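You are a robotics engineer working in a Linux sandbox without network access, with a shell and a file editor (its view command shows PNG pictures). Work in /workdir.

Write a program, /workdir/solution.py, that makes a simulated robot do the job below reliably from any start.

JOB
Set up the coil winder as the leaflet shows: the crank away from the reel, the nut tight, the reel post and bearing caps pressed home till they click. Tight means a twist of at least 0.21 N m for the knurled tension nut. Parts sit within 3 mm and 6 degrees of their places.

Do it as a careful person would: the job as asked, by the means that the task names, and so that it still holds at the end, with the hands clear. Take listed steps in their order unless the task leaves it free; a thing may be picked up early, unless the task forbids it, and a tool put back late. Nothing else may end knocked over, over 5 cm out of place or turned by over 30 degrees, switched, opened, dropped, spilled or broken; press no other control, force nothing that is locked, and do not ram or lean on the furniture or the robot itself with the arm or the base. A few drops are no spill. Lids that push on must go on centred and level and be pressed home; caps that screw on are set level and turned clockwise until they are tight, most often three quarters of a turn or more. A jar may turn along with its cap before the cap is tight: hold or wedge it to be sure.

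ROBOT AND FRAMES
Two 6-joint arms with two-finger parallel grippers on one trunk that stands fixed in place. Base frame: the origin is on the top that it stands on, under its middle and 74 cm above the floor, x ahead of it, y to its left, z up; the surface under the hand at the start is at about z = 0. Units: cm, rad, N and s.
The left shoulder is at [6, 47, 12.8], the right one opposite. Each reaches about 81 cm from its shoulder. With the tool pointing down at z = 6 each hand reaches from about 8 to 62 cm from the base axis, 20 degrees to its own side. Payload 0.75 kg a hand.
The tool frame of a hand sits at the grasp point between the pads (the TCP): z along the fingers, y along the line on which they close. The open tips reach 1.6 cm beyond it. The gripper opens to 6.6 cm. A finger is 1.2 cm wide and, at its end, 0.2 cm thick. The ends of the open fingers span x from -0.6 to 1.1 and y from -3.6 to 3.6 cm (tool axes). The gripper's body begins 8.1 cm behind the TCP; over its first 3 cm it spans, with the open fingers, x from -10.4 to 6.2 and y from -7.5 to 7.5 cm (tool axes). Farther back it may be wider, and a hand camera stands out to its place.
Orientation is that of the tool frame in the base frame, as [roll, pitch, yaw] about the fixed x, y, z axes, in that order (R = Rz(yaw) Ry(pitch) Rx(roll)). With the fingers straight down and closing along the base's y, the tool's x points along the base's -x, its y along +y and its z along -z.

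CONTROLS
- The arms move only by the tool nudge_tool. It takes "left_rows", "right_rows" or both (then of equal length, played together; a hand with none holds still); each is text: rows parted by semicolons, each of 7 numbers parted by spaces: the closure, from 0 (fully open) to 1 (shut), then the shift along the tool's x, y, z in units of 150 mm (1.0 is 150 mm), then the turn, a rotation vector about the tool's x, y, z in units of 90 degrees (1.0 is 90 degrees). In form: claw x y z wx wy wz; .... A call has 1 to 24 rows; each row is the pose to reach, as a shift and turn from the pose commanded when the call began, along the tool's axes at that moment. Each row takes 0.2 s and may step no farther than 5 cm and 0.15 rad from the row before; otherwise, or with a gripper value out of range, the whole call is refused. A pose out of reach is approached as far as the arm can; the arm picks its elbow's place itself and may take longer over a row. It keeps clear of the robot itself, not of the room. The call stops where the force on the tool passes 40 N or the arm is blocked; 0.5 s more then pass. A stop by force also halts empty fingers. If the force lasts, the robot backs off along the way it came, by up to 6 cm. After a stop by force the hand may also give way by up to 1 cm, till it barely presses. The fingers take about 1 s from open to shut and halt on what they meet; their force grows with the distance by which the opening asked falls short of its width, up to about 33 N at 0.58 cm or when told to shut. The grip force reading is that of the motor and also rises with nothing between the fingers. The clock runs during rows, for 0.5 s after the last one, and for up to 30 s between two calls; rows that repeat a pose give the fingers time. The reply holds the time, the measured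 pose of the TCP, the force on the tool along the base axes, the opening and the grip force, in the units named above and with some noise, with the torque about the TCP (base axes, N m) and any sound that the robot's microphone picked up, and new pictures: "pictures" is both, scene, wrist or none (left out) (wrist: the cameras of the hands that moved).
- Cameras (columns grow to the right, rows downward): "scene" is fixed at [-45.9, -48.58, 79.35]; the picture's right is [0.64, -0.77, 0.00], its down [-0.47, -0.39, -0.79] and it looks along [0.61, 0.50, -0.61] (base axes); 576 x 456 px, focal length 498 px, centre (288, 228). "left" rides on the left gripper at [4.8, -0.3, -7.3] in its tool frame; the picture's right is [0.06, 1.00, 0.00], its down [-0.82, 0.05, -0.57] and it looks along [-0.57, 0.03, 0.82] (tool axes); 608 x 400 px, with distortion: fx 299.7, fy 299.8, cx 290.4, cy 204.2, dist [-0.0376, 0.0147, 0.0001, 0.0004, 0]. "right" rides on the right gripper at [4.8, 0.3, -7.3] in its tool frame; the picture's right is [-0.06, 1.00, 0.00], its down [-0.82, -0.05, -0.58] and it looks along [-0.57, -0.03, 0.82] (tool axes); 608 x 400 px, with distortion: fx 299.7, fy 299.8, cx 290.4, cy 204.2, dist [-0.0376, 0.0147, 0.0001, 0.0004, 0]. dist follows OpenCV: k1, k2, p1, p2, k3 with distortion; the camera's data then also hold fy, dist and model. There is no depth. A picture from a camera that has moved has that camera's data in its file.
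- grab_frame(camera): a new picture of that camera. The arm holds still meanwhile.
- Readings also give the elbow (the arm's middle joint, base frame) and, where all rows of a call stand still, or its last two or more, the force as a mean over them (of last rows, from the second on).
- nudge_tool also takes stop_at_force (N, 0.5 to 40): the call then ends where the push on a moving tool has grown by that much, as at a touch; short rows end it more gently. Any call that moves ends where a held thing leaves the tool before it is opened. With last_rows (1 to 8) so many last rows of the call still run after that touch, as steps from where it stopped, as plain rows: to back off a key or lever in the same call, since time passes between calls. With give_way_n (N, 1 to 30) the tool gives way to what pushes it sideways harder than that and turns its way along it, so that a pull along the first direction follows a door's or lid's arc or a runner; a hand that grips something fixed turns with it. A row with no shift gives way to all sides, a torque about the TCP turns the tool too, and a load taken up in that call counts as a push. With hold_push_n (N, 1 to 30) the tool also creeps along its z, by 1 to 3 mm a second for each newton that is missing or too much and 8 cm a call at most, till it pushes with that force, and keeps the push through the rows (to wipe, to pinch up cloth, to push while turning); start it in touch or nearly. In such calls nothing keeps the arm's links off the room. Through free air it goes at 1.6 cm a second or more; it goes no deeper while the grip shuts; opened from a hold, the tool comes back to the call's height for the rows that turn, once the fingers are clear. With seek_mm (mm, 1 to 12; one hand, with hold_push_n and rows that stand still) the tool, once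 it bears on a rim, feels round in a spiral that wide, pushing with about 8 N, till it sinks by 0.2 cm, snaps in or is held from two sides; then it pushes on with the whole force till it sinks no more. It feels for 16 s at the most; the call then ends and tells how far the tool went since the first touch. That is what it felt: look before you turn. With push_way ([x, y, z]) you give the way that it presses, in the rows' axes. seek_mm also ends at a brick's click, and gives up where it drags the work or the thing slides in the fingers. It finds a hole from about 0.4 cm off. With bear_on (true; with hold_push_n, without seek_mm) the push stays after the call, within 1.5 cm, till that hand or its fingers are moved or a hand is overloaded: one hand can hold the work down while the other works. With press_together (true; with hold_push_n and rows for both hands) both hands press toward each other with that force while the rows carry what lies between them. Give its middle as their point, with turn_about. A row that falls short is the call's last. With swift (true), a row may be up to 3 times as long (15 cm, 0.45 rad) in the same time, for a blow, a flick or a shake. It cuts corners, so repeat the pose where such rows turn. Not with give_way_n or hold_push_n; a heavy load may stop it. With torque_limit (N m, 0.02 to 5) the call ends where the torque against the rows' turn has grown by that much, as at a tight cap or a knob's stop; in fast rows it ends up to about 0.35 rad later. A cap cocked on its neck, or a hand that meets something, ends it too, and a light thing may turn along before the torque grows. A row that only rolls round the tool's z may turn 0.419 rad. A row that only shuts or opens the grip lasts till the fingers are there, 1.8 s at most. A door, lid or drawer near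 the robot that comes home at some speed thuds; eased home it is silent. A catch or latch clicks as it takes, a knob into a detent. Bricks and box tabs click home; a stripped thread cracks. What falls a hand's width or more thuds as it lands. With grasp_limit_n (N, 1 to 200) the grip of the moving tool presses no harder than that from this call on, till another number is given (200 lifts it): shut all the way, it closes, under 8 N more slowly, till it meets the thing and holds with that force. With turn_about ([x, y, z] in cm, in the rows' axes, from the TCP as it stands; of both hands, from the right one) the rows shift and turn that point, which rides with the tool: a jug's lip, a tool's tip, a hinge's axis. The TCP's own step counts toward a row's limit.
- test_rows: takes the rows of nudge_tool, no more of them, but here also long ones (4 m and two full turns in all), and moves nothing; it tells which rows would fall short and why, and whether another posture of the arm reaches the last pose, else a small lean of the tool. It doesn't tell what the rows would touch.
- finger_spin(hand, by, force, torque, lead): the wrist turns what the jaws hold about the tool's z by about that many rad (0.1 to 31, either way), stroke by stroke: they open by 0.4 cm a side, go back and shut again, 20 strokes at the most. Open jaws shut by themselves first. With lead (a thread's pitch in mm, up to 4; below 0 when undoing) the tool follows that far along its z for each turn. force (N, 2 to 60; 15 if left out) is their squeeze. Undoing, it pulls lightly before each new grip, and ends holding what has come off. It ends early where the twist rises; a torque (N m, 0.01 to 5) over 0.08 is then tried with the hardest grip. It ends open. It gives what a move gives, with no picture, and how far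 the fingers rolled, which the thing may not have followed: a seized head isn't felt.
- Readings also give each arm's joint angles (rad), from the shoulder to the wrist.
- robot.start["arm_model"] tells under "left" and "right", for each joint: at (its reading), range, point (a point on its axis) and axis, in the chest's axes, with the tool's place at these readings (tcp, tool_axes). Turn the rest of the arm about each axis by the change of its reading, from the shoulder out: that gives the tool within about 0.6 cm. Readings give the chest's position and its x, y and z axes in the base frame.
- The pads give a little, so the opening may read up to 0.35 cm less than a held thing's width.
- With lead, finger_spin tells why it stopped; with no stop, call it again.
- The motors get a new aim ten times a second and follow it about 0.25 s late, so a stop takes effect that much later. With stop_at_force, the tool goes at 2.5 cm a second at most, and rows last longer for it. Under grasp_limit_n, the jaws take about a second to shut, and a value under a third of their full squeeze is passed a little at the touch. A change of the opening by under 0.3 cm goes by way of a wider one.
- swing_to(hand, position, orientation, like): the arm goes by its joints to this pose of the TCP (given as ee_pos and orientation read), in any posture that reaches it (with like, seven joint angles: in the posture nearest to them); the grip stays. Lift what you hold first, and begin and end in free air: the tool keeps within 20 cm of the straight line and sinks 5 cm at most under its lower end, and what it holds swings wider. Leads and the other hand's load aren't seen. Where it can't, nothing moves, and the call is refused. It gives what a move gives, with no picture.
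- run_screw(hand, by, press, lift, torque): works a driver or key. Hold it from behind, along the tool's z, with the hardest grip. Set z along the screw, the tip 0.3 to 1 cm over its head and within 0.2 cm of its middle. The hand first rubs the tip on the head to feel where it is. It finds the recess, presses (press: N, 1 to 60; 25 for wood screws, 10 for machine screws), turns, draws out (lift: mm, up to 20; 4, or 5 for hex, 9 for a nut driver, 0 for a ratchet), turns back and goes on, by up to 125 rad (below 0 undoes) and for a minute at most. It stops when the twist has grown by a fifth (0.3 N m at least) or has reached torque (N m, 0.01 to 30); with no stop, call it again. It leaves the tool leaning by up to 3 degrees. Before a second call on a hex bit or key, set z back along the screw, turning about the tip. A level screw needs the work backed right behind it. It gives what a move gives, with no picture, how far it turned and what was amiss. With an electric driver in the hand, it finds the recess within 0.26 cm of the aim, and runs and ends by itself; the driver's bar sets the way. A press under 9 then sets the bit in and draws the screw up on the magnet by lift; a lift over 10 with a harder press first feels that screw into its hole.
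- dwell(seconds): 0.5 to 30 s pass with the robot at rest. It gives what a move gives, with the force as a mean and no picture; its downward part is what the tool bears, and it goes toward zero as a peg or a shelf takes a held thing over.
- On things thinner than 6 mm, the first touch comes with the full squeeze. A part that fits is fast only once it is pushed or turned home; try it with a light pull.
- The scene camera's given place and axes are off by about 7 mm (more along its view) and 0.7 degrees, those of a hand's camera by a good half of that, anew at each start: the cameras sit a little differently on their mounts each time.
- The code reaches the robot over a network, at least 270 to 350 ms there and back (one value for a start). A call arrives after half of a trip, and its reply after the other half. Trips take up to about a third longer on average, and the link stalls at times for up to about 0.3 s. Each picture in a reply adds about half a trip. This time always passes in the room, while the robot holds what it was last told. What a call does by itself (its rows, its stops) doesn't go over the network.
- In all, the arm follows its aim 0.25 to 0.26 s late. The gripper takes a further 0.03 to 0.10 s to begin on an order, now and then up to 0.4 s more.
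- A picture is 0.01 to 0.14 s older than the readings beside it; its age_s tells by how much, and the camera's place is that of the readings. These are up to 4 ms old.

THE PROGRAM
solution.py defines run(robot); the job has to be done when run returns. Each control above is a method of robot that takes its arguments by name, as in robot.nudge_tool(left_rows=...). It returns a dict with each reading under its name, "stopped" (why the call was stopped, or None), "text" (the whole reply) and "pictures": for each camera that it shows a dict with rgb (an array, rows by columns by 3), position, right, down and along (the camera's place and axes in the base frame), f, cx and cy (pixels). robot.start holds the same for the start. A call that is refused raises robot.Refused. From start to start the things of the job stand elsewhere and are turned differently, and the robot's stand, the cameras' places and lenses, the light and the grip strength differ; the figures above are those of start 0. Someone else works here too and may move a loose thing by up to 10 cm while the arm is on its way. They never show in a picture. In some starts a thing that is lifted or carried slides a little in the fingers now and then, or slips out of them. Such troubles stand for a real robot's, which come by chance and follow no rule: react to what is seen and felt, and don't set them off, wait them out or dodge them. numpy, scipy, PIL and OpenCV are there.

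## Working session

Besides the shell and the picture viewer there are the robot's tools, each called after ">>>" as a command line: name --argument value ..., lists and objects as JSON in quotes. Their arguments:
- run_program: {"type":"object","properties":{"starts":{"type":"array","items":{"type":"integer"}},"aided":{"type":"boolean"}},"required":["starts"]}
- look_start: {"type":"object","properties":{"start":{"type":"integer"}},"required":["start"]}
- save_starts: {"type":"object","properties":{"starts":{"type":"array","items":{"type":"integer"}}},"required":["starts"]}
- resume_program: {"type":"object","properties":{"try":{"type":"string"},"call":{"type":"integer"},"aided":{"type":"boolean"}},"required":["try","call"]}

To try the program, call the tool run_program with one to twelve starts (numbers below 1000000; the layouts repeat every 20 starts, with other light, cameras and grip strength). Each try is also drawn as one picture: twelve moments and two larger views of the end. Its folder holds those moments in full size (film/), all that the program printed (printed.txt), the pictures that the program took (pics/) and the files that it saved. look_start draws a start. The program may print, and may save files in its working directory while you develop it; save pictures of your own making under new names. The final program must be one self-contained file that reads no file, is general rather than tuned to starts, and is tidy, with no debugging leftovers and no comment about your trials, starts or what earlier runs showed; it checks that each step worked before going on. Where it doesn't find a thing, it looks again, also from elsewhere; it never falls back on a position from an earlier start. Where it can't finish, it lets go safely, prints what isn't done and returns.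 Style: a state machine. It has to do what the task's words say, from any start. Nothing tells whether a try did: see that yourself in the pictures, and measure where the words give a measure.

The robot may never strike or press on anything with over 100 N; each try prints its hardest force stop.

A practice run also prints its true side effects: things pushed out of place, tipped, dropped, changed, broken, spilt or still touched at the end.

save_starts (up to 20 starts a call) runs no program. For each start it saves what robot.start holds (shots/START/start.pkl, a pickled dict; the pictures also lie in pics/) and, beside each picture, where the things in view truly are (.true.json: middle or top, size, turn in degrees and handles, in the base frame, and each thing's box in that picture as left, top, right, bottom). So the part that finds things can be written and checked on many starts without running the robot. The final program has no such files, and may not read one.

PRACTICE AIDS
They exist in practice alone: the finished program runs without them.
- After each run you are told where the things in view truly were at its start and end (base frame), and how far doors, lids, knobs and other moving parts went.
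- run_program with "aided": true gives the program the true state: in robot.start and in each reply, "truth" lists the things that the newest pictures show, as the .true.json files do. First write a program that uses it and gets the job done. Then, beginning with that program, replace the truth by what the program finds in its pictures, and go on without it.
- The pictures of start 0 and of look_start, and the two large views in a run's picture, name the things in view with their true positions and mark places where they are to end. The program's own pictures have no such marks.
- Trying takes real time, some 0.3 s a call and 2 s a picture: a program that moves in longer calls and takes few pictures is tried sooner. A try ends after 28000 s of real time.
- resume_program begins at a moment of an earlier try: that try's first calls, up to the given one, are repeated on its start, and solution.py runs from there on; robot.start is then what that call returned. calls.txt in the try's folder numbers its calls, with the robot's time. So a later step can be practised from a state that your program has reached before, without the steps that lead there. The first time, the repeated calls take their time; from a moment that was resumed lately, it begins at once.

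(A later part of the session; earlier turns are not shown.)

>>> run_program --starts '[73,78,80,82,85,87,89,90,92,93,95,97]' --aided true

```text
start 73: the program ran to its end; ended at 1389 s after 733 calls; force stops 0; side effects: none; picture: runs/029_start73/film.png
truly, at the start (base frame, cm): winder upright middle [40.4, 8.7, 3.9], turned -96.0 degrees; winder upright middle [40.9, 14.7, 2.0], turned 10.0 degrees; crank mandrel middle [33.1, -24.1, 3.0], turned -90.0 degrees; cork brake disc middle [17.6, 30.1, 0.4], turned 74.0 degrees; copper wire reel middle [23.8, 39.7, 2.0], turned 102.0 degrees; blue collar middle [40.3, 44.6, 0.6], turned 86.0 degrees; guide pin middle [43.6, 30.4, 0.6], turned -86.0 degrees; guide roller middle [34.5, -38.8, 1.0], turned 165.0 degrees; guide pin middle [22.1, 18.6, 2.3], turned 50.0 degrees; guide roller middle [15.6, -12.9, 1.0], turned 158.0 degrees; bearing cap middle [21.9, -17.9, 0.9], turned 84.0 degrees; bearing cap middle [16.3, -28.8, 0.9], turned 158.0 degrees; reel post middle [16.3, 21.7, 4.7], turned 4.0 degrees; knurled tension nut middle [30.3, 49.0, 0.7], turned -92.0 degrees; leaflet middle [56.0, 3.0, 13.3], turned -90.0 degrees; g clamp middle [52.5, 45.0, 1.3], turned 82.0 degrees
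truly, at the end (base frame, cm): winder upright middle [23.6, 4.0, 4.7], turned 90.0 degrees; winder upright middle [23.6, -7.4, 4.7], turned 90.0 degrees; crank mandrel middle [23.6, -3.2, 7.7], turned -90.0 degrees; copper wire reel middle [28.8, 13.6, 5.6], turned -18.0 degrees; blue collar middle [28.8, 13.6, 8.2], turned -54.0 degrees; guide pin middle [31.4, -0.4, 3.1], turned 99.0 degrees; guide roller middle [31.4, 6.6, 3.4], turned -35.0 degrees; guide pin middle [31.4, 6.6, 3.1], turned -45.0 degrees; guide roller middle [31.5, -0.4, 3.4], turned -56.0 degrees; bearing cap middle [23.6, 4.0, 8.7], turned 90.0 degrees; bearing cap middle [23.6, -7.4, 8.7], turned 90.0 degrees; knurled tension nut middle [28.8, 13.6, 9.5], turned 115.0 degrees; g clamp middle [52.5, 45.0, 1.3], turned 82.0 degrees; adjustable spanner middle [54.5, -39.0, 0.8], turned -98.0 degrees; copper elbow middle [52.5, -55.0, 1.3], turned -50.0 degrees; yellow bead pack middle [54.5, 61.5, 1.8], turned 5.0 degrees
The coil winder is set up.

start 78: the program ran to its end; ended at 1177 s after 647 calls; force stops 0; side effects: none; picture: runs/029_start78/film.png
truly, at the start (base frame, cm): winder upright middle [17.4, 16.5, 3.9], turned 126.0 degrees; winder upright middle [13.1, -1.4, 3.9], turned 161.0 degrees; crank mandrel middle [33.1, -29.1, 3.0], turned -90.0 degrees; cork brake disc middle [4.3, 14.6, 0.4], turned -166.0 degrees; copper wire reel middle [38.2, 12.0, 2.0], turned -31.0 degrees; blue collar middle [7.4, 22.9, 0.6], turned -51.0 degrees; guide pin middle [29.2, 35.1, 2.3], turned -71.0 degrees; guide roller middle [26.3, -32.2, 1.0], turned 112.0 degrees; guide pin middle [43.2, 30.3, 2.3], turned -1.0 degrees; guide roller middle [42.3,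 -45.5, 1.0], turned -78.0 degrees; bearing cap middle [12.7, -10.0, 0.9], turned 13.0 degrees; bearing cap middle [23.8, -44.1, 0.9], turned 158.0 degrees; reel post middle [39.9, 40.3, 4.7], turned 118.0 degrees; knurled tension nut middle [44.1, 23.4, 0.7], turned 88.0 degrees; leaflet middle [57.6, -3.9, 13.3], turned -84.0 degrees; g clamp middle [52.5, 40.0, 1.3], turned 82.0 degrees
truly, at the end (base frame, cm): winder upright middle [23.6, -1.0, 4.7], turned -90.0 degrees; winder upright middle [23.6, -12.4, 4.7], turned 90.0 degrees; crank mandrel middle [23.6, -8.3, 7.7], turned -90.0 degrees; copper wire reel middle [28.8, 8.6, 5.6], turned -139.0 degrees; blue collar middle [28.8, 8.6, 8.2], turned -112.0 degrees; guide pin middle [31.4, 1.6, 3.1], turned 1.0 degrees; guide roller middle [31.4, -5.4, 3.4], turned -83.0 degrees; guide pin middle [31.4, -5.4, 3.1], turned 160.0 degrees; guide roller middle [31.4, 1.7, 3.4], turned -122.0 degrees; bearing cap middle [23.6, -1.0, 8.7], turned 90.0 degrees; bearing cap middle [23.6, -12.4, 8.7], turned -90.0 degrees; knurled tension nut middle [28.8, 8.6, 9.5], turned 40.0 degrees; g clamp middle [52.5, 40.0, 1.3], turned 82.0 degrees; adjustable spanner middle [54.5, -44.0, 0.8], turned -98.0 degrees; yellow bead pack middle [54.5, 56.5, 1.8], turned 5.0 degrees; copper elbow middle [52.5, -60.0, 1.3], turned -50.0 degrees
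The coil winder is set up.

start 80: the program ran to its end; ended at 1272 s after 699 calls; force stops 0; side effects: none; picture: runs/029_start80/film.png
truly, at the start (base frame, cm): winder upright middle [19.3, 17.6, 3.9], turned 133.0 degrees; winder upright middle [36.3, 4.3, 3.9], turned -170.0 degrees; crank mandrel middle [28.1, -34.1, 3.0], turned -90.0 degrees; cork brake disc middle [3.2, 19.4, 0.4], turned 97.0 degrees; copper wire reel middle [19.9, 30.7, 2.0], turned -72.0 degrees; blue collar middle [2.5, 33.7, 0.6], turned -6.0 degrees; guide pin middle [30.0, 6.4, 2.3], turned 25.0 degrees; guide roller middle [33.0, -1.5, 1.0], turned 31.0 degrees; guide pin middle [37.8, -9.0, 2.3], turned 30.0 degrees; guide roller middle [37.0, -32.0, 1.0], turned -85.0 degrees; bearing cap middle [20.6, -28.3, 0.9], turned 30.0 degrees; bearing cap middle [10.3, -5.4, 0.9], turned -73.0 degrees; reel post middle [28.9, 37.3, 4.7], turned 7.0 degrees; knurled tension nut middle [27.7, 31.0, 0.7], turned 154.0 degrees; leaflet middle [52.5, -7.4, 13.3], turned -96.0 degrees; g clamp middle [47.5, 35.0, 1.3], turned 82.0 degrees
truly, at the end (base frame, cm): winder upright middle [18.6, -6.0, 4.7], turned 90.0 degrees; winder upright middle [18.6, -17.4, 4.7], turned -90.0 degrees; crank mandrel middle [18.6, -13.2, 7.7], turned -90.0 degrees; copper wire reel middle [23.8, 3.6, 5.6], turned -2.0 degrees; blue collar middle [23.8, 3.6, 8.2], turned -37.0 degrees; guide pin middle [26.4, -10.4, 3.1], turned 93.0 degrees; guide roller middle [26.4, -10.3, 3.4], turned -30.0 degrees; guide roller middle [26.4, -3.3, 3.4], turned -106.0 degrees; bearing cap middle [18.6, -6.0, 8.7], turned -90.0 degrees; bearing cap middle [18.6, -17.4, 8.7], turned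 90.0 degrees; reel post middle [23.8, 3.6, 5.6], turned 90.0 degrees; knurled tension nut middle [23.8, 3.6, 9.5], turned -115.0 degrees; g clamp middle [47.5, 35.0, 1.3], turned 82.0 degrees; yellow bead pack middle [49.5, 51.5, 1.8], turned 5.0 degrees; adjustable spanner middle [49.5, -49.0, 0.8], turned -98.0 degrees; red hook pack middle [57.2, 34.0, 1.8], turned -88.0 degrees
The coil winder is set up.

start 82: the program ran to its end; ended at 1461 s after 775 calls; force stops 0; side effects: none; picture: runs/029_start82/film.png
truly, at the start (base frame, cm): winder upright middle [43.9, 38.4, 0.8], turned -34.0 degrees; winder upright middle [27.8, 55.7, 3.9], turned 15.0 degrees; crank mandrel middle [33.1, -19.1, 3.0], turned -90.0 degrees; cork brake disc middle [17.8, 24.4, 0.4], turned 106.0 degrees; copper wire reel middle [6.6, 8.5, 2.0], turned -19.0 degrees; blue collar middle [26.8, 46.3, 0.6], turned 107.0 degrees; guide pin middle [12.5, 22.9, 2.3], turned 20.0 degrees; guide roller middle [21.5, -30.2, 1.0], turned -53.0 degrees; guide pin middle [11.5, 34.6, 0.6], turned 11.0 degrees; guide roller middle [11.8, -9.0, 1.0], turned -133.0 degrees; bearing cap middle [40.4, -28.6, 0.9], turned -32.0 degrees; bearing cap middle [37.2, 6.6, 0.9], turned -79.0 degrees; reel post middle [24.7, 35.8, 4.7], turned 17.0 degrees; knurled tension nut middle [36.1, 23.5, 0.7], turned 27.0 degrees; copper elbow middle [52.5, -50.0, 1.3], turned -50.0 degrees; adjustable spanner middle [54.5, -34.0, 0.8], turned -98.0 degrees
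truly, at the end (base frame, cm): winder upright middle [23.6, -2.4, 4.7], turned -90.0 degrees; winder upright middle [23.6, 9.0, 4.7], turned -90.0 degrees; crank mandrel middle [23.6, 1.7, 7.7], turned -90.0 degrees; cork brake disc middle [28.8, 18.6, 3.2], turned 5.0 degrees; copper wire reel middle [28.8, 18.6, 5.6], turned 8.0 degrees; blue collar middle [28.8, 18.6, 8.2], turned 68.0 degrees; guide pin middle [31.4, 11.6, 3.1], turned 70.0 degrees; guide roller middle [31.4, 4.6, 3.4], turned -70.0 degrees; guide pin middle [31.4, 4.6, 3.1], turned 19.0 degrees; guide roller middle [31.4, 11.6, 3.4], turned -95.0 degrees; bearing cap middle [23.6, 9.0, 8.7], turned 90.0 degrees; bearing cap middle [23.6, -2.4, 8.7], turned 90.0 degrees; knurled tension nut middle [28.8, 18.6, 9.5], turned 172.0 degrees; copper elbow middle [52.5, -50.0, 1.3], turned -50.0 degrees; g clamp middle [52.5, 50.0, 1.3], turned 82.0 degrees; adjustable spanner middle [54.5, -34.0, 0.8], turned -98.0 degrees
The coil winder is set up.

start 85: the program ran to its end; ended at 1152 s after 654 calls; force stops 0; side effects: none; picture: runs/029_start85/film.png
truly, at the start (base frame, cm): winder upright middle [36.5, 10.5, 3.9], turned 163.0 degrees; winder upright middle [39.4, 3.7, 3.9], turned -147.0 degrees; crank mandrel middle [33.1, -29.1, 3.0], turned -90.0 degrees; cork brake disc middle [16.7, 35.5, 0.4], turned -68.0 degrees; copper wire reel middle [39.8, 34.2, 2.0], turned -44.0 degrees; blue collar middle [7.4, 23.7, 0.6], turned -147.0 degrees; guide pin middle [13.5, 35.4, 2.3], turned 99.0 degrees; guide roller middle [21.8, -24.3, 1.0], turned -172.0 degrees; guide pin middle [33.3, 39.4, 2.3], turned -5.0 degrees; bearing cap middle [26.7, -46.1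, 0.9], turned -150.0 degrees; bearing cap middle [16.8, -33.4, 0.9], turned 105.0 degrees; reel post middle [13.9, 8.8, 4.7], turned -40.0 degrees; knurled tension nut middle [8.8, 17.7, 0.7], turned 7.0 degrees; adjustable spanner middle [54.5, -44.0, 0.8], turned -98.0 degrees; copper elbow middle [52.5, -60.0, 1.3], turned -50.0 degrees; g clamp middle [52.5, 40.0, 1.3], turned 82.0 degrees
truly, at the end (base frame, cm): winder upright middle [23.6, -1.0, 4.7], turned 90.0 degrees; winder upright middle [23.6, -12.4, 4.7], turned 90.0 degrees; crank mandrel middle [23.6, -8.3, 7.7], turned -90.0 degrees; copper wire reel middle [28.8, 8.6, 5.6], turned 79.0 degrees; blue collar middle [28.8, 8.6, 8.2], turned -27.0 degrees; guide pin middle [31.4, -5.4, 3.1], turned -139.0 degrees; guide roller middle [31.4, 1.6, 3.4], turned 102.0 degrees; guide pin middle [31.4, 1.6, 3.1], turned 40.0 degrees; guide roller middle [31.4, -5.5, 3.4], turned 164.0 degrees; bearing cap middle [23.6, -1.0, 8.7], turned -90.0 degrees; bearing cap middle [23.6, -12.4, 8.7], turned 90.0 degrees; knurled tension nut middle [28.8, 8.6, 9.5], turned 62.0 degrees; g clamp middle [52.5, 40.0, 1.3], turned 82.0 degrees; adjustable spanner middle [54.5, -44.0, 0.8], turned -98.0 degrees; copper elbow middle [52.5, -60.0, 1.3], turned -50.0 degrees; red hook pack middle [62.2, 39.0, 1.8], turned -88.0 degrees
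The coil winder is set up.

start 87: the program ran to its end; ended at 1185 s after 672 calls; force stops 0; side effects: none; picture: runs/029_start87/film.png
truly, at the start (base frame, cm): winder upright middle [23.5, 23.9, 3.9], turned -149.0 degrees; winder upright middle [42.2, 26.6, 3.9], turned 137.0 degrees; crank mandrel middle [33.1, -29.1, 3.0], turned -90.0 degrees; cork brake disc middle [20.7, 18.1, 0.4], turned 168.0 degrees; copper wire reel middle [37.0, 45.3, 2.0], turned 102.0 degrees; blue collar middle [17.3, 28.1, 0.6], turned -1.0 degrees; guide pin middle [34.7, 38.7, 2.3], turned -71.0 degrees; guide roller middle [16.3, -30.6, 1.0], turned 80.0 degrees; guide pin middle [22.9, 34.6, 2.3], turned -64.0 degrees; guide roller middle [39.2, -19.9, 1.0], turned -102.0 degrees; bearing cap middle [38.9, -11.8, 0.9], turned 85.0 degrees; bearing cap middle [39.4, -1.3, 0.9], turned -113.0 degrees; reel post middle [38.0, 14.0, 4.7], turned 48.0 degrees; knurled tension nut middle [23.2, 45.7, 0.7], turned 127.0 degrees; leaflet middle [54.5, -3.5, 13.3], turned -92.0 degrees; g clamp middle [52.5, 40.0, 1.3], turned 82.0 degrees
truly, at the end (base frame, cm): winder upright middle [23.6, -1.0, 4.7], turned -90.0 degrees; winder upright middle [23.6, -12.4, 4.7], turned 90.0 degrees; crank mandrel middle [23.6, -8.3, 7.7], turned -90.0 degrees; cork brake disc middle [28.8, 8.6, 3.2], turned 128.0 degrees; copper wire reel middle [28.8, 8.6, 5.6], turned 133.0 degrees; blue collar middle [28.8, 8.6, 8.2], turned 68.0 degrees; guide pin middle [31.4, -5.4, 3.1], turned 122.0 degrees; guide roller middle [31.4, 1.6, 3.4], turned 12.0 degrees; guide pin middle [31.4, 1.6, 3.1], turned 1.0 degrees; guide roller middle [31.4, -5.4, 3.4],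 turned -144.0 degrees; bearing cap middle [23.6, -1.0, 8.7], turned 90.0 degrees; bearing cap middle [23.6, -12.4, 8.7], turned -90.0 degrees; knurled tension nut middle [28.8, 8.6, 9.5], turned 126.0 degrees; g clamp middle [52.5, 40.0, 1.3], turned 82.0 degrees; adjustable spanner middle [54.5, -44.0, 0.8], turned -98.0 degrees; yellow bead pack middle [54.5, 56.5, 1.8], turned 5.0 degrees
The coil winder is set up.

start 89: the program ran to its end; ended at 1288 s after 702 calls; force stops 0; side effects: none; picture: runs/029_start89/film.png
truly, at the start (base frame, cm): winder upright middle [30.9, 53.7, 3.9], turned -52.0 degrees; winder upright middle [19.0, 51.7, 3.9], turned -73.0 degrees; crank mandrel middle [33.1, -19.1, 3.0], turned -90.0 degrees; cork brake disc middle [6.5, 12.2, 0.4], turned -8.0 degrees; copper wire reel middle [8.2, 21.1, 2.0], turned -95.0 degrees; blue collar middle [20.2, 40.3, 0.6], turned -119.0 degrees; guide pin middle [38.0, 7.3, 2.3], turned 48.0 degrees; guide roller middle [12.6, -26.1, 1.0], turned 112.0 degrees; guide pin middle [7.8, 36.4, 2.3], turned -43.0 degrees; guide roller middle [26.3, -23.9, 1.0], turned 59.0 degrees; bearing cap middle [13.0, -1.0, 0.9], turned -172.0 degrees; bearing cap middle [42.1, -26.9, 0.9], turned -146.0 degrees; reel post middle [17.8, 31.6, 4.7], turned 44.0 degrees; knurled tension nut middle [40.3, 18.4, 0.7], turned -49.0 degrees; copper elbow middle [52.5, -50.0, 1.3], turned -50.0 degrees; adjustable spanner middle [54.5, -34.0, 0.8], turned -98.0 degrees
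truly, at the end (base frame, cm): winder upright middle [23.6, 9.0, 4.7], turned -89.0 degrees; winder upright middle [23.6, -2.4, 4.7], turned 90.0 degrees; crank mandrel middle [23.6, 1.8, 7.7], turned -90.0 degrees; copper wire reel middle [28.8, 18.6, 5.6], turned 35.0 degrees; blue collar middle [28.8, 18.6, 8.2], turned -89.0 degrees; guide pin middle [31.4, 11.6, 3.1], turned 86.0 degrees; guide roller middle [31.3, 11.6, 3.4], turned -97.0 degrees; guide pin middle [31.4, 4.6, 3.1], turned -120.0 degrees; guide roller middle [31.4, 4.6, 3.4], turned 127.0 degrees; bearing cap middle [23.6, 9.0, 8.7], turned 90.0 degrees; bearing cap middle [23.6, -2.4, 8.7], turned -90.0 degrees; knurled tension nut middle [28.8, 18.6, 9.5], turned 125.0 degrees; g clamp middle [52.5, 50.0, 1.3], turned 82.0 degrees; copper elbow middle [52.5, -50.0, 1.3], turned -50.0 degrees; adjustable spanner middle [54.5, -34.0, 0.8], turned -98.0 degrees; red hook pack middle [62.2, 49.0, 1.8], turned -88.0 degrees
The coil winder is set up.

start 90: the program ran to its end; ended at 1293 s after 688 calls; force stops 0; side effects: none; picture: runs/029_start90/film.png
truly, at the start (base frame, cm): winder upright middle [22.0, 20.8, 2.0], turned -179.0 degrees; winder upright middle [13.4, 17.4, 3.9], turned 48.0 degrees; crank mandrel middle [33.1, -29.1, 3.0], turned -90.0 degrees; cork brake disc middle [12.6, -1.7, 0.4], turned -103.0 degrees; copper wire reel middle [25.2, 34.4, 2.0], turned 84.0 degrees; blue collar middle [9.1, 33.1, 0.6], turned 97.0 degrees; guide pin middle [3.8, 29.7, 2.3], turned -32.0 degrees; guide roller middle [24.3, -51.9, 1.0], turned -47.0 degrees; guide pin middle [6.9, -2.4, 2.3], turned -151.0 degrees; guide roller middle [36.9, -15.4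, 1.0], turned 43.0 degrees; bearing cap middle [12.4, -13.3, 0.9], turned 59.0 degrees; bearing cap middle [41.5, -36.2, 0.9], turned 123.0 degrees; reel post middle [22.4, 43.7, 4.7], turned -25.0 degrees; knurled tension nut middle [38.4, 44.6, 0.7], turned 176.0 degrees; adjustable spanner middle [54.5, -44.0, 0.8], turned -98.0 degrees; copper elbow middle [52.5, -60.0, 1.3], turned -50.0 degrees
truly, at the end (base frame, cm): winder upright middle [23.6, -12.4, 4.7], turned 90.0 degrees; winder upright middle [23.6, -1.0, 4.7], turned 90.0 degrees; crank mandrel middle [23.6, -8.3, 7.7], turned -90.0 degrees; copper wire reel middle [28.8, 8.6, 5.6], turned -38.0 degrees; blue collar middle [28.8, 8.6, 8.2], turned 40.0 degrees; guide roller middle [31.4, 1.6, 3.4], turned -33.0 degrees; guide roller middle [31.4, -5.4, 3.4], turned 22.0 degrees; bearing cap middle [23.6, -12.4, 8.7], turned -90.0 degrees; bearing cap middle [23.6, -1.0, 8.7], turned -90.0 degrees; knurled tension nut middle [28.8, 8.6, 9.5], turned 15.0 degrees; g clamp middle [52.5, 40.0, 1.3], turned 82.0 degrees; adjustable spanner middle [54.5, -44.0, 0.8], turned -98.0 degrees; yellow bead pack middle [54.5, 56.5, 1.8], turned 5.0 degrees; copper elbow middle [52.5, -60.0, 1.3], turned -50.0 degrees; red hook pack middle [62.2, 39.0, 1.8], turned -88.0 degrees; oil can middle [65.5, -52.0, 9.3], turned 70.0 degrees
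The coil winder is set up.

start 92: the program ran to its end; ended at 1193 s after 667 calls; force stops 0; side effects: none; picture: runs/029_start92/film.png
truly, at the start (base frame, cm): winder upright middle [14.2, 11.8, 3.9], turned 50.0 degrees; winder upright middle [20.6, 42.5, 3.9], turned 178.0 degrees; crank mandrel middle [33.1, -19.1, 3.0], turned -90.0 degrees; cork brake disc middle [39.5, 18.8, 0.4], turned -69.0 degrees; copper wire reel middle [24.7, 28.3, 2.0], turned -162.0 degrees; blue collar middle [23.3, 35.8, 0.6], turned 95.0 degrees; guide pin middle [7.5, 31.1, 2.3], turned -145.0 degrees; guide roller middle [14.1, -3.0, 1.0], turned -134.0 degrees; guide pin middle [7.3, 13.1, 2.3], turned 153.0 degrees; guide roller middle [7.3, -24.5, 1.0], turned 50.0 degrees; bearing cap middle [42.7, -20.1, 0.9], turned -168.0 degrees; bearing cap middle [9.0, -17.4, 0.9], turned -131.0 degrees; reel post middle [41.7, 49.0, 4.7], turned -169.0 degrees; knurled tension nut middle [50.0, 36.1, 0.7], turned 2.0 degrees; copper elbow middle [52.5, -50.0, 1.3], turned -50.0 degrees; adjustable spanner middle [54.5, -34.0, 0.8], turned -98.0 degrees
truly, at the end (base frame, cm): winder upright middle [23.6, 9.0, 4.7], turned 90.0 degrees; winder upright middle [23.6, -2.4, 4.7], turned -90.0 degrees; crank mandrel middle [23.6, 1.6, 7.7], turned -90.0 degrees; cork brake disc middle [28.8, 18.6, 3.2], turned 121.0 degrees; copper wire reel middle [28.8, 18.6, 5.6], turned -82.0 degrees; blue collar middle [28.8, 18.6, 8.2], turned 22.0 degrees; guide pin middle [31.4, 4.6, 3.1], turned 137.0 degrees; guide roller middle [31.4, 11.6, 3.4], turned -100.0 degrees; guide pin middle [31.4, 11.6, 3.1], turned -159.0 degrees; guide roller middle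 [31.4, 4.6, 3.4], turned -170.0 degrees; bearing cap middle [23.6, 9.0, 8.7], turned 90.0 degrees; knurled tension nut middle [28.8, 18.6, 9.5], turned -102.0 degrees; copper elbow middle [52.5, -50.0, 1.3], turned -50.0 degrees; g clamp middle [52.5, 50.0, 1.3], turned 82.0 degrees; adjustable spanner middle [54.5, -34.0, 0.8], turned -98.0 degrees; red hook pack middle [62.2, 49.0, 1.8], turned -88.0 degrees
The coil winder is set up.

start 93: the program ran to its end; ended at 1280 s after 696 calls; force stops 0; side effects: none; picture: runs/029_start93/film.png
truly, at the start (base frame, cm): winder upright middle [40.4, 8.7, 3.9], turned -96.0 degrees; winder upright middle [40.9, 14.7, 2.0], turned 10.0 degrees; crank mandrel middle [33.1, -24.1, 3.0], turned -90.0 degrees; cork brake disc middle [17.6, 30.1, 0.4], turned 74.0 degrees; copper wire reel middle [23.8, 39.7, 2.0], turned 102.0 degrees; blue collar middle [40.3, 44.6, 0.6], turned 86.0 degrees; guide pin middle [43.6, 30.3, 0.6], turned -86.0 degrees; guide roller middle [34.5, -38.8, 1.0], turned 165.0 degrees; guide pin middle [22.1, 18.6, 2.3], turned 50.0 degrees; guide roller middle [15.6, -12.9, 1.0], turned 158.0 degrees; bearing cap middle [21.9, -17.9, 0.9], turned 84.0 degrees; bearing cap middle [16.3, -28.8, 0.9], turned 158.0 degrees; reel post middle [16.3, 21.7, 4.7], turned 4.0 degrees; knurled tension nut middle [30.3, 49.0, 0.7], turned -92.0 degrees; copper elbow middle [52.5, -55.0, 1.3], turned -50.0 degrees; adjustable spanner middle [54.5, -39.0, 0.8], turned -98.0 degrees
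truly, at the end (base frame, cm): winder upright middle [23.6, 4.0, 4.7], turned 90.0 degrees; winder upright middle [23.6, -7.4, 4.7], turned 90.0 degrees; crank mandrel middle [23.6, -3.3, 7.7], turned -90.0 degrees; copper wire reel middle [28.8, 13.6, 5.6], turned -19.0 degrees; blue collar middle [28.8, 13.6, 8.2], turned -50.0 degrees; guide pin middle [31.4, -0.4, 3.1], turned 101.0 degrees; guide roller middle [31.4, 6.6, 3.4], turned -35.0 degrees; guide roller middle [31.4, -0.4, 3.4], turned -52.0 degrees; bearing cap middle [23.6, -7.4, 8.7], turned 90.0 degrees; bearing cap middle [23.6, 4.0, 8.7], turned -90.0 degrees; knurled tension nut middle [28.8, 13.6, 9.5], turned 108.0 degrees; g clamp middle [52.5, 45.0, 1.3], turned 82.0 degrees; adjustable spanner middle [54.5, -39.0, 0.8], turned -98.0 degrees; copper elbow middle [52.5, -55.0, 1.3], turned -50.0 degrees; yellow bead pack middle [54.5, 61.5, 1.8], turned 5.0 degrees; red hook pack middle [62.2, 44.0, 1.8], turned -88.0 degrees
The coil winder is set up.

start 95: the program ran to its end; ended at 1219 s after 656 calls; force stops 0; side effects: none; picture: runs/029_start95/film.png
truly, at the start (base frame, cm): winder upright middle [11.3, 3.3, 3.9], turned 157.0 degrees; winder upright middle [1.9, 34.1, 3.9], turned -75.0 degrees; crank mandrel middle [33.1, -29.1, 3.0], turned -90.0 degrees; cork brake disc middle [28.6, 35.8, 0.4], turned -83.0 degrees; copper wire reel middle [20.0, 24.2, 2.0], turned -81.0 degrees; blue collar middle [14.9, 9.8, 0.6], turned 88.0 degrees; guide pin middle [37.9, 12.4, 2.3], turned 9.0 degrees; guide roller middle [39.8, -16.1, 1.0], turned 173.0 degrees; guide pin middle [37.9, 36.7, 2.3], turned 68.0 degrees; guide roller middle [22.5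, -22.4, 1.0], turned -84.0 degrees; bearing cap middle [4.8, -22.4, 0.9], turned -133.0 degrees; bearing cap middle [15.5, -3.5, 0.9], turned -132.0 degrees; reel post middle [36.3, -9.9, 4.7], turned -46.0 degrees; knurled tension nut middle [22.3, 36.5, 0.7], turned 167.0 degrees; leaflet middle [54.7, -0.6, 13.3], turned -88.0 degrees; g clamp middle [52.5, 40.0, 1.3], turned 82.0 degrees
truly, at the end (base frame, cm): winder upright middle [23.6, -1.0, 4.7], turned 90.0 degrees; winder upright middle [23.6, -12.4, 4.7], turned 90.0 degrees; crank mandrel middle [23.6, -8.2, 7.7], turned -90.0 degrees; copper wire reel middle [28.8, 8.6, 5.6], turned -174.0 degrees; blue collar middle [28.8, 8.6, 8.2], turned 32.0 degrees; guide pin middle [31.4, -5.4, 3.1], turned -169.0 degrees; guide roller middle [31.4, -5.4, 3.4], turned 178.0 degrees; guide pin middle [31.4, 1.6, 3.1], turned -56.0 degrees; guide roller middle [31.4, 1.6, 3.4], turned 165.0 degrees; bearing cap middle [23.6, -1.0, 8.7], turned -90.0 degrees; bearing cap middle [23.6, -12.4, 8.7], turned 90.0 degrees; knurled tension nut middle [28.8, 8.6, 9.5], turned -28.0 degrees; g clamp middle [52.5, 40.0, 1.3], turned 82.0 degrees; adjustable spanner middle [54.5, -44.0, 0.8], turned -98.0 degrees; yellow bead pack middle [54.5, 56.5, 1.8], turned 5.0 degrees; copper elbow middle [52.5, -60.0, 1.3], turned -50.0 degrees
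The coil winder is set up.

start 97: the program ran to its end; ended at 1354 s after 718 calls; force stops 0; side effects: none; picture: runs/029_start97/film.png
truly, at the start (base frame, cm): winder upright middle [38.4, -0.9, 3.9], turned -89.0 degrees; winder upright middle [13.3, 17.7, 3.9], turned 157.0 degrees; crank mandrel middle [33.1, -29.1, 3.0], turned -90.0 degrees; cork brake disc middle [8.7, -2.9, 0.4], turned -15.0 degrees; copper wire reel middle [23.5, 31.2, 2.0], turned 84.0 degrees; blue collar middle [33.2, 40.7, 0.6], turned -141.0 degrees; guide pin middle [14.5, 27.7, 2.3], turned -115.0 degrees; guide roller middle [36.5, -14.2, 1.0], turned 155.0 degrees; guide pin middle [45.0, 24.2, 2.3], turned -129.0 degrees; guide roller middle [10.6, -22.6, 1.0], turned 19.0 degrees; bearing cap middle [24.1, -35.8, 0.9], turned 127.0 degrees; bearing cap middle [33.0, -46.3, 0.9], turned -9.0 degrees; reel post middle [41.6, -3.5, 1.1], turned 67.0 degrees; knurled tension nut middle [39.5, 9.8, 0.7], turned 66.0 degrees; leaflet middle [56.8, -5.2, 13.3], turned -84.0 degrees; grey felt pack middle [62.0, 27.0, 1.8], turned -93.0 degrees
truly, at the end (base frame, cm): winder upright middle [23.6, -1.0, 4.7], turned -90.0 degrees; winder upright middle [23.6, -12.4, 4.7], turned 90.0 degrees; crank mandrel middle [23.6, -8.3, 7.7], turned -90.0 degrees; cork brake disc middle [28.8, 8.6, 3.2], turned 153.0 degrees; copper wire reel middle [28.8, 8.6, 5.6], turned -24.0 degrees; blue collar middle [28.8, 8.6, 8.2], turned 77.0 degrees; guide pin middle [31.4, 1.6, 3.1], turned 160.0 degrees; guide roller middle [31.4, -5.4, 3.4], turned -55.0 degrees; guide roller middle [31.4, 1.6, 3.4], turned -86.0 degrees; bearing cap middle [23.6,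 -12.4, 8.7], turned 90.0 degrees; bearing cap middle [23.6, -1.0, 8.7], turned 90.0 degrees; knurled tension nut middle [28.8, 8.6, 9.5], turned -58.0 degrees; g clamp middle [52.5, 40.0, 1.3], turned 82.0 degrees; adjustable spanner middle [54.5, -44.0, 0.8], turned -98.0 degrees; copper elbow middle [52.5, -60.0, 1.3], turned -50.0 degrees; red hook pack middle [62.2, 39.0, 1.8], turned -88.0 degrees
The coil winder is set up.
```

```bash
cd /workdir && ls && wc -l src/* && ./sk 029 | tail -40 && ./nut 029 | tail -30
```

```text
__pycache__
dev
n
nut
pics
py
runs
shots
sk
solution.py
src
start0
v
   109 src/a_geometry.py
   206 src/b_camera.py
    69 src/c_plate.py
    96 src/d1_solids.py
   109 src/d2_parts.py
   152 src/e_model.py
   203 src/f_arm.py
   143 src/g_bench.py
   186 src/h_plan.py
   201 src/i_find.py
   167 src/j_crew.py
   409 src/k_job.py
  2050 total
73 
78 
80 
82 263 post: | 1.46 | 1.30 -0.10; 
85 
87 534 upright: | 1.59 | 1.54 | 0.00; 
89 524 upright: | 1.58 | 1.44 0.04; 
90 
92 
93 
95 105 roller: | 1.42 0.63 -0.02; 
97 159 roller: | 0.56 -0.05; 
73 t6.11 z10 op2.79 n11 turn381 last24 0.27/0.38 True; zmax 11 opmin 2.80
78 t6.24 z9 op2.79 n9 turn343 last24 0.35/0.37 True; zmax 11 opmin 2.78
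80 t6.11 z8 op2.79 n13 turn386 last8 0.41/0.36 True; zmax 11 opmin 2.83
82 t6.24 z7 op2.78 n5 turn100 last16 0.35/0.38 True; zmax 11 opmin 2.82
85 t6.24 z10 op2.88 n6 turn58 last8 0.33/0.37 True; zmax 12 opmin 2.80
87 t6.24 z8 op2.85 n9 turn222 last12 0.39/0.42 True; zmax 11 opmin 2.79
89 t6.11 z9 op2.82 n8 turn267 last14 0.38/0.40 True; zmax 10 opmin 2.79
90 t6.24 z8 op2.92 n16 turn539 last54 0.11/0.15 True; zmax 12 opmin 2.80
92 t6.11 z9 op2.78 n15 turn453 last10 0.40/0.37 True; zmax 10 opmin 2.79
93 t6.11 z11 op2.75 n13 turn506 last27 0.38/0.35 True; zmax 11 opmin 2.83
95 t6.24 z10 op2.86 n11 turn428 last19 0.36/0.40 True; zmax 12 opmin 2.79
97 t6.11 z11 op2.77 n8 turn198 last9 0.44/0.41 True; zmax 12 opmin 2.81
```

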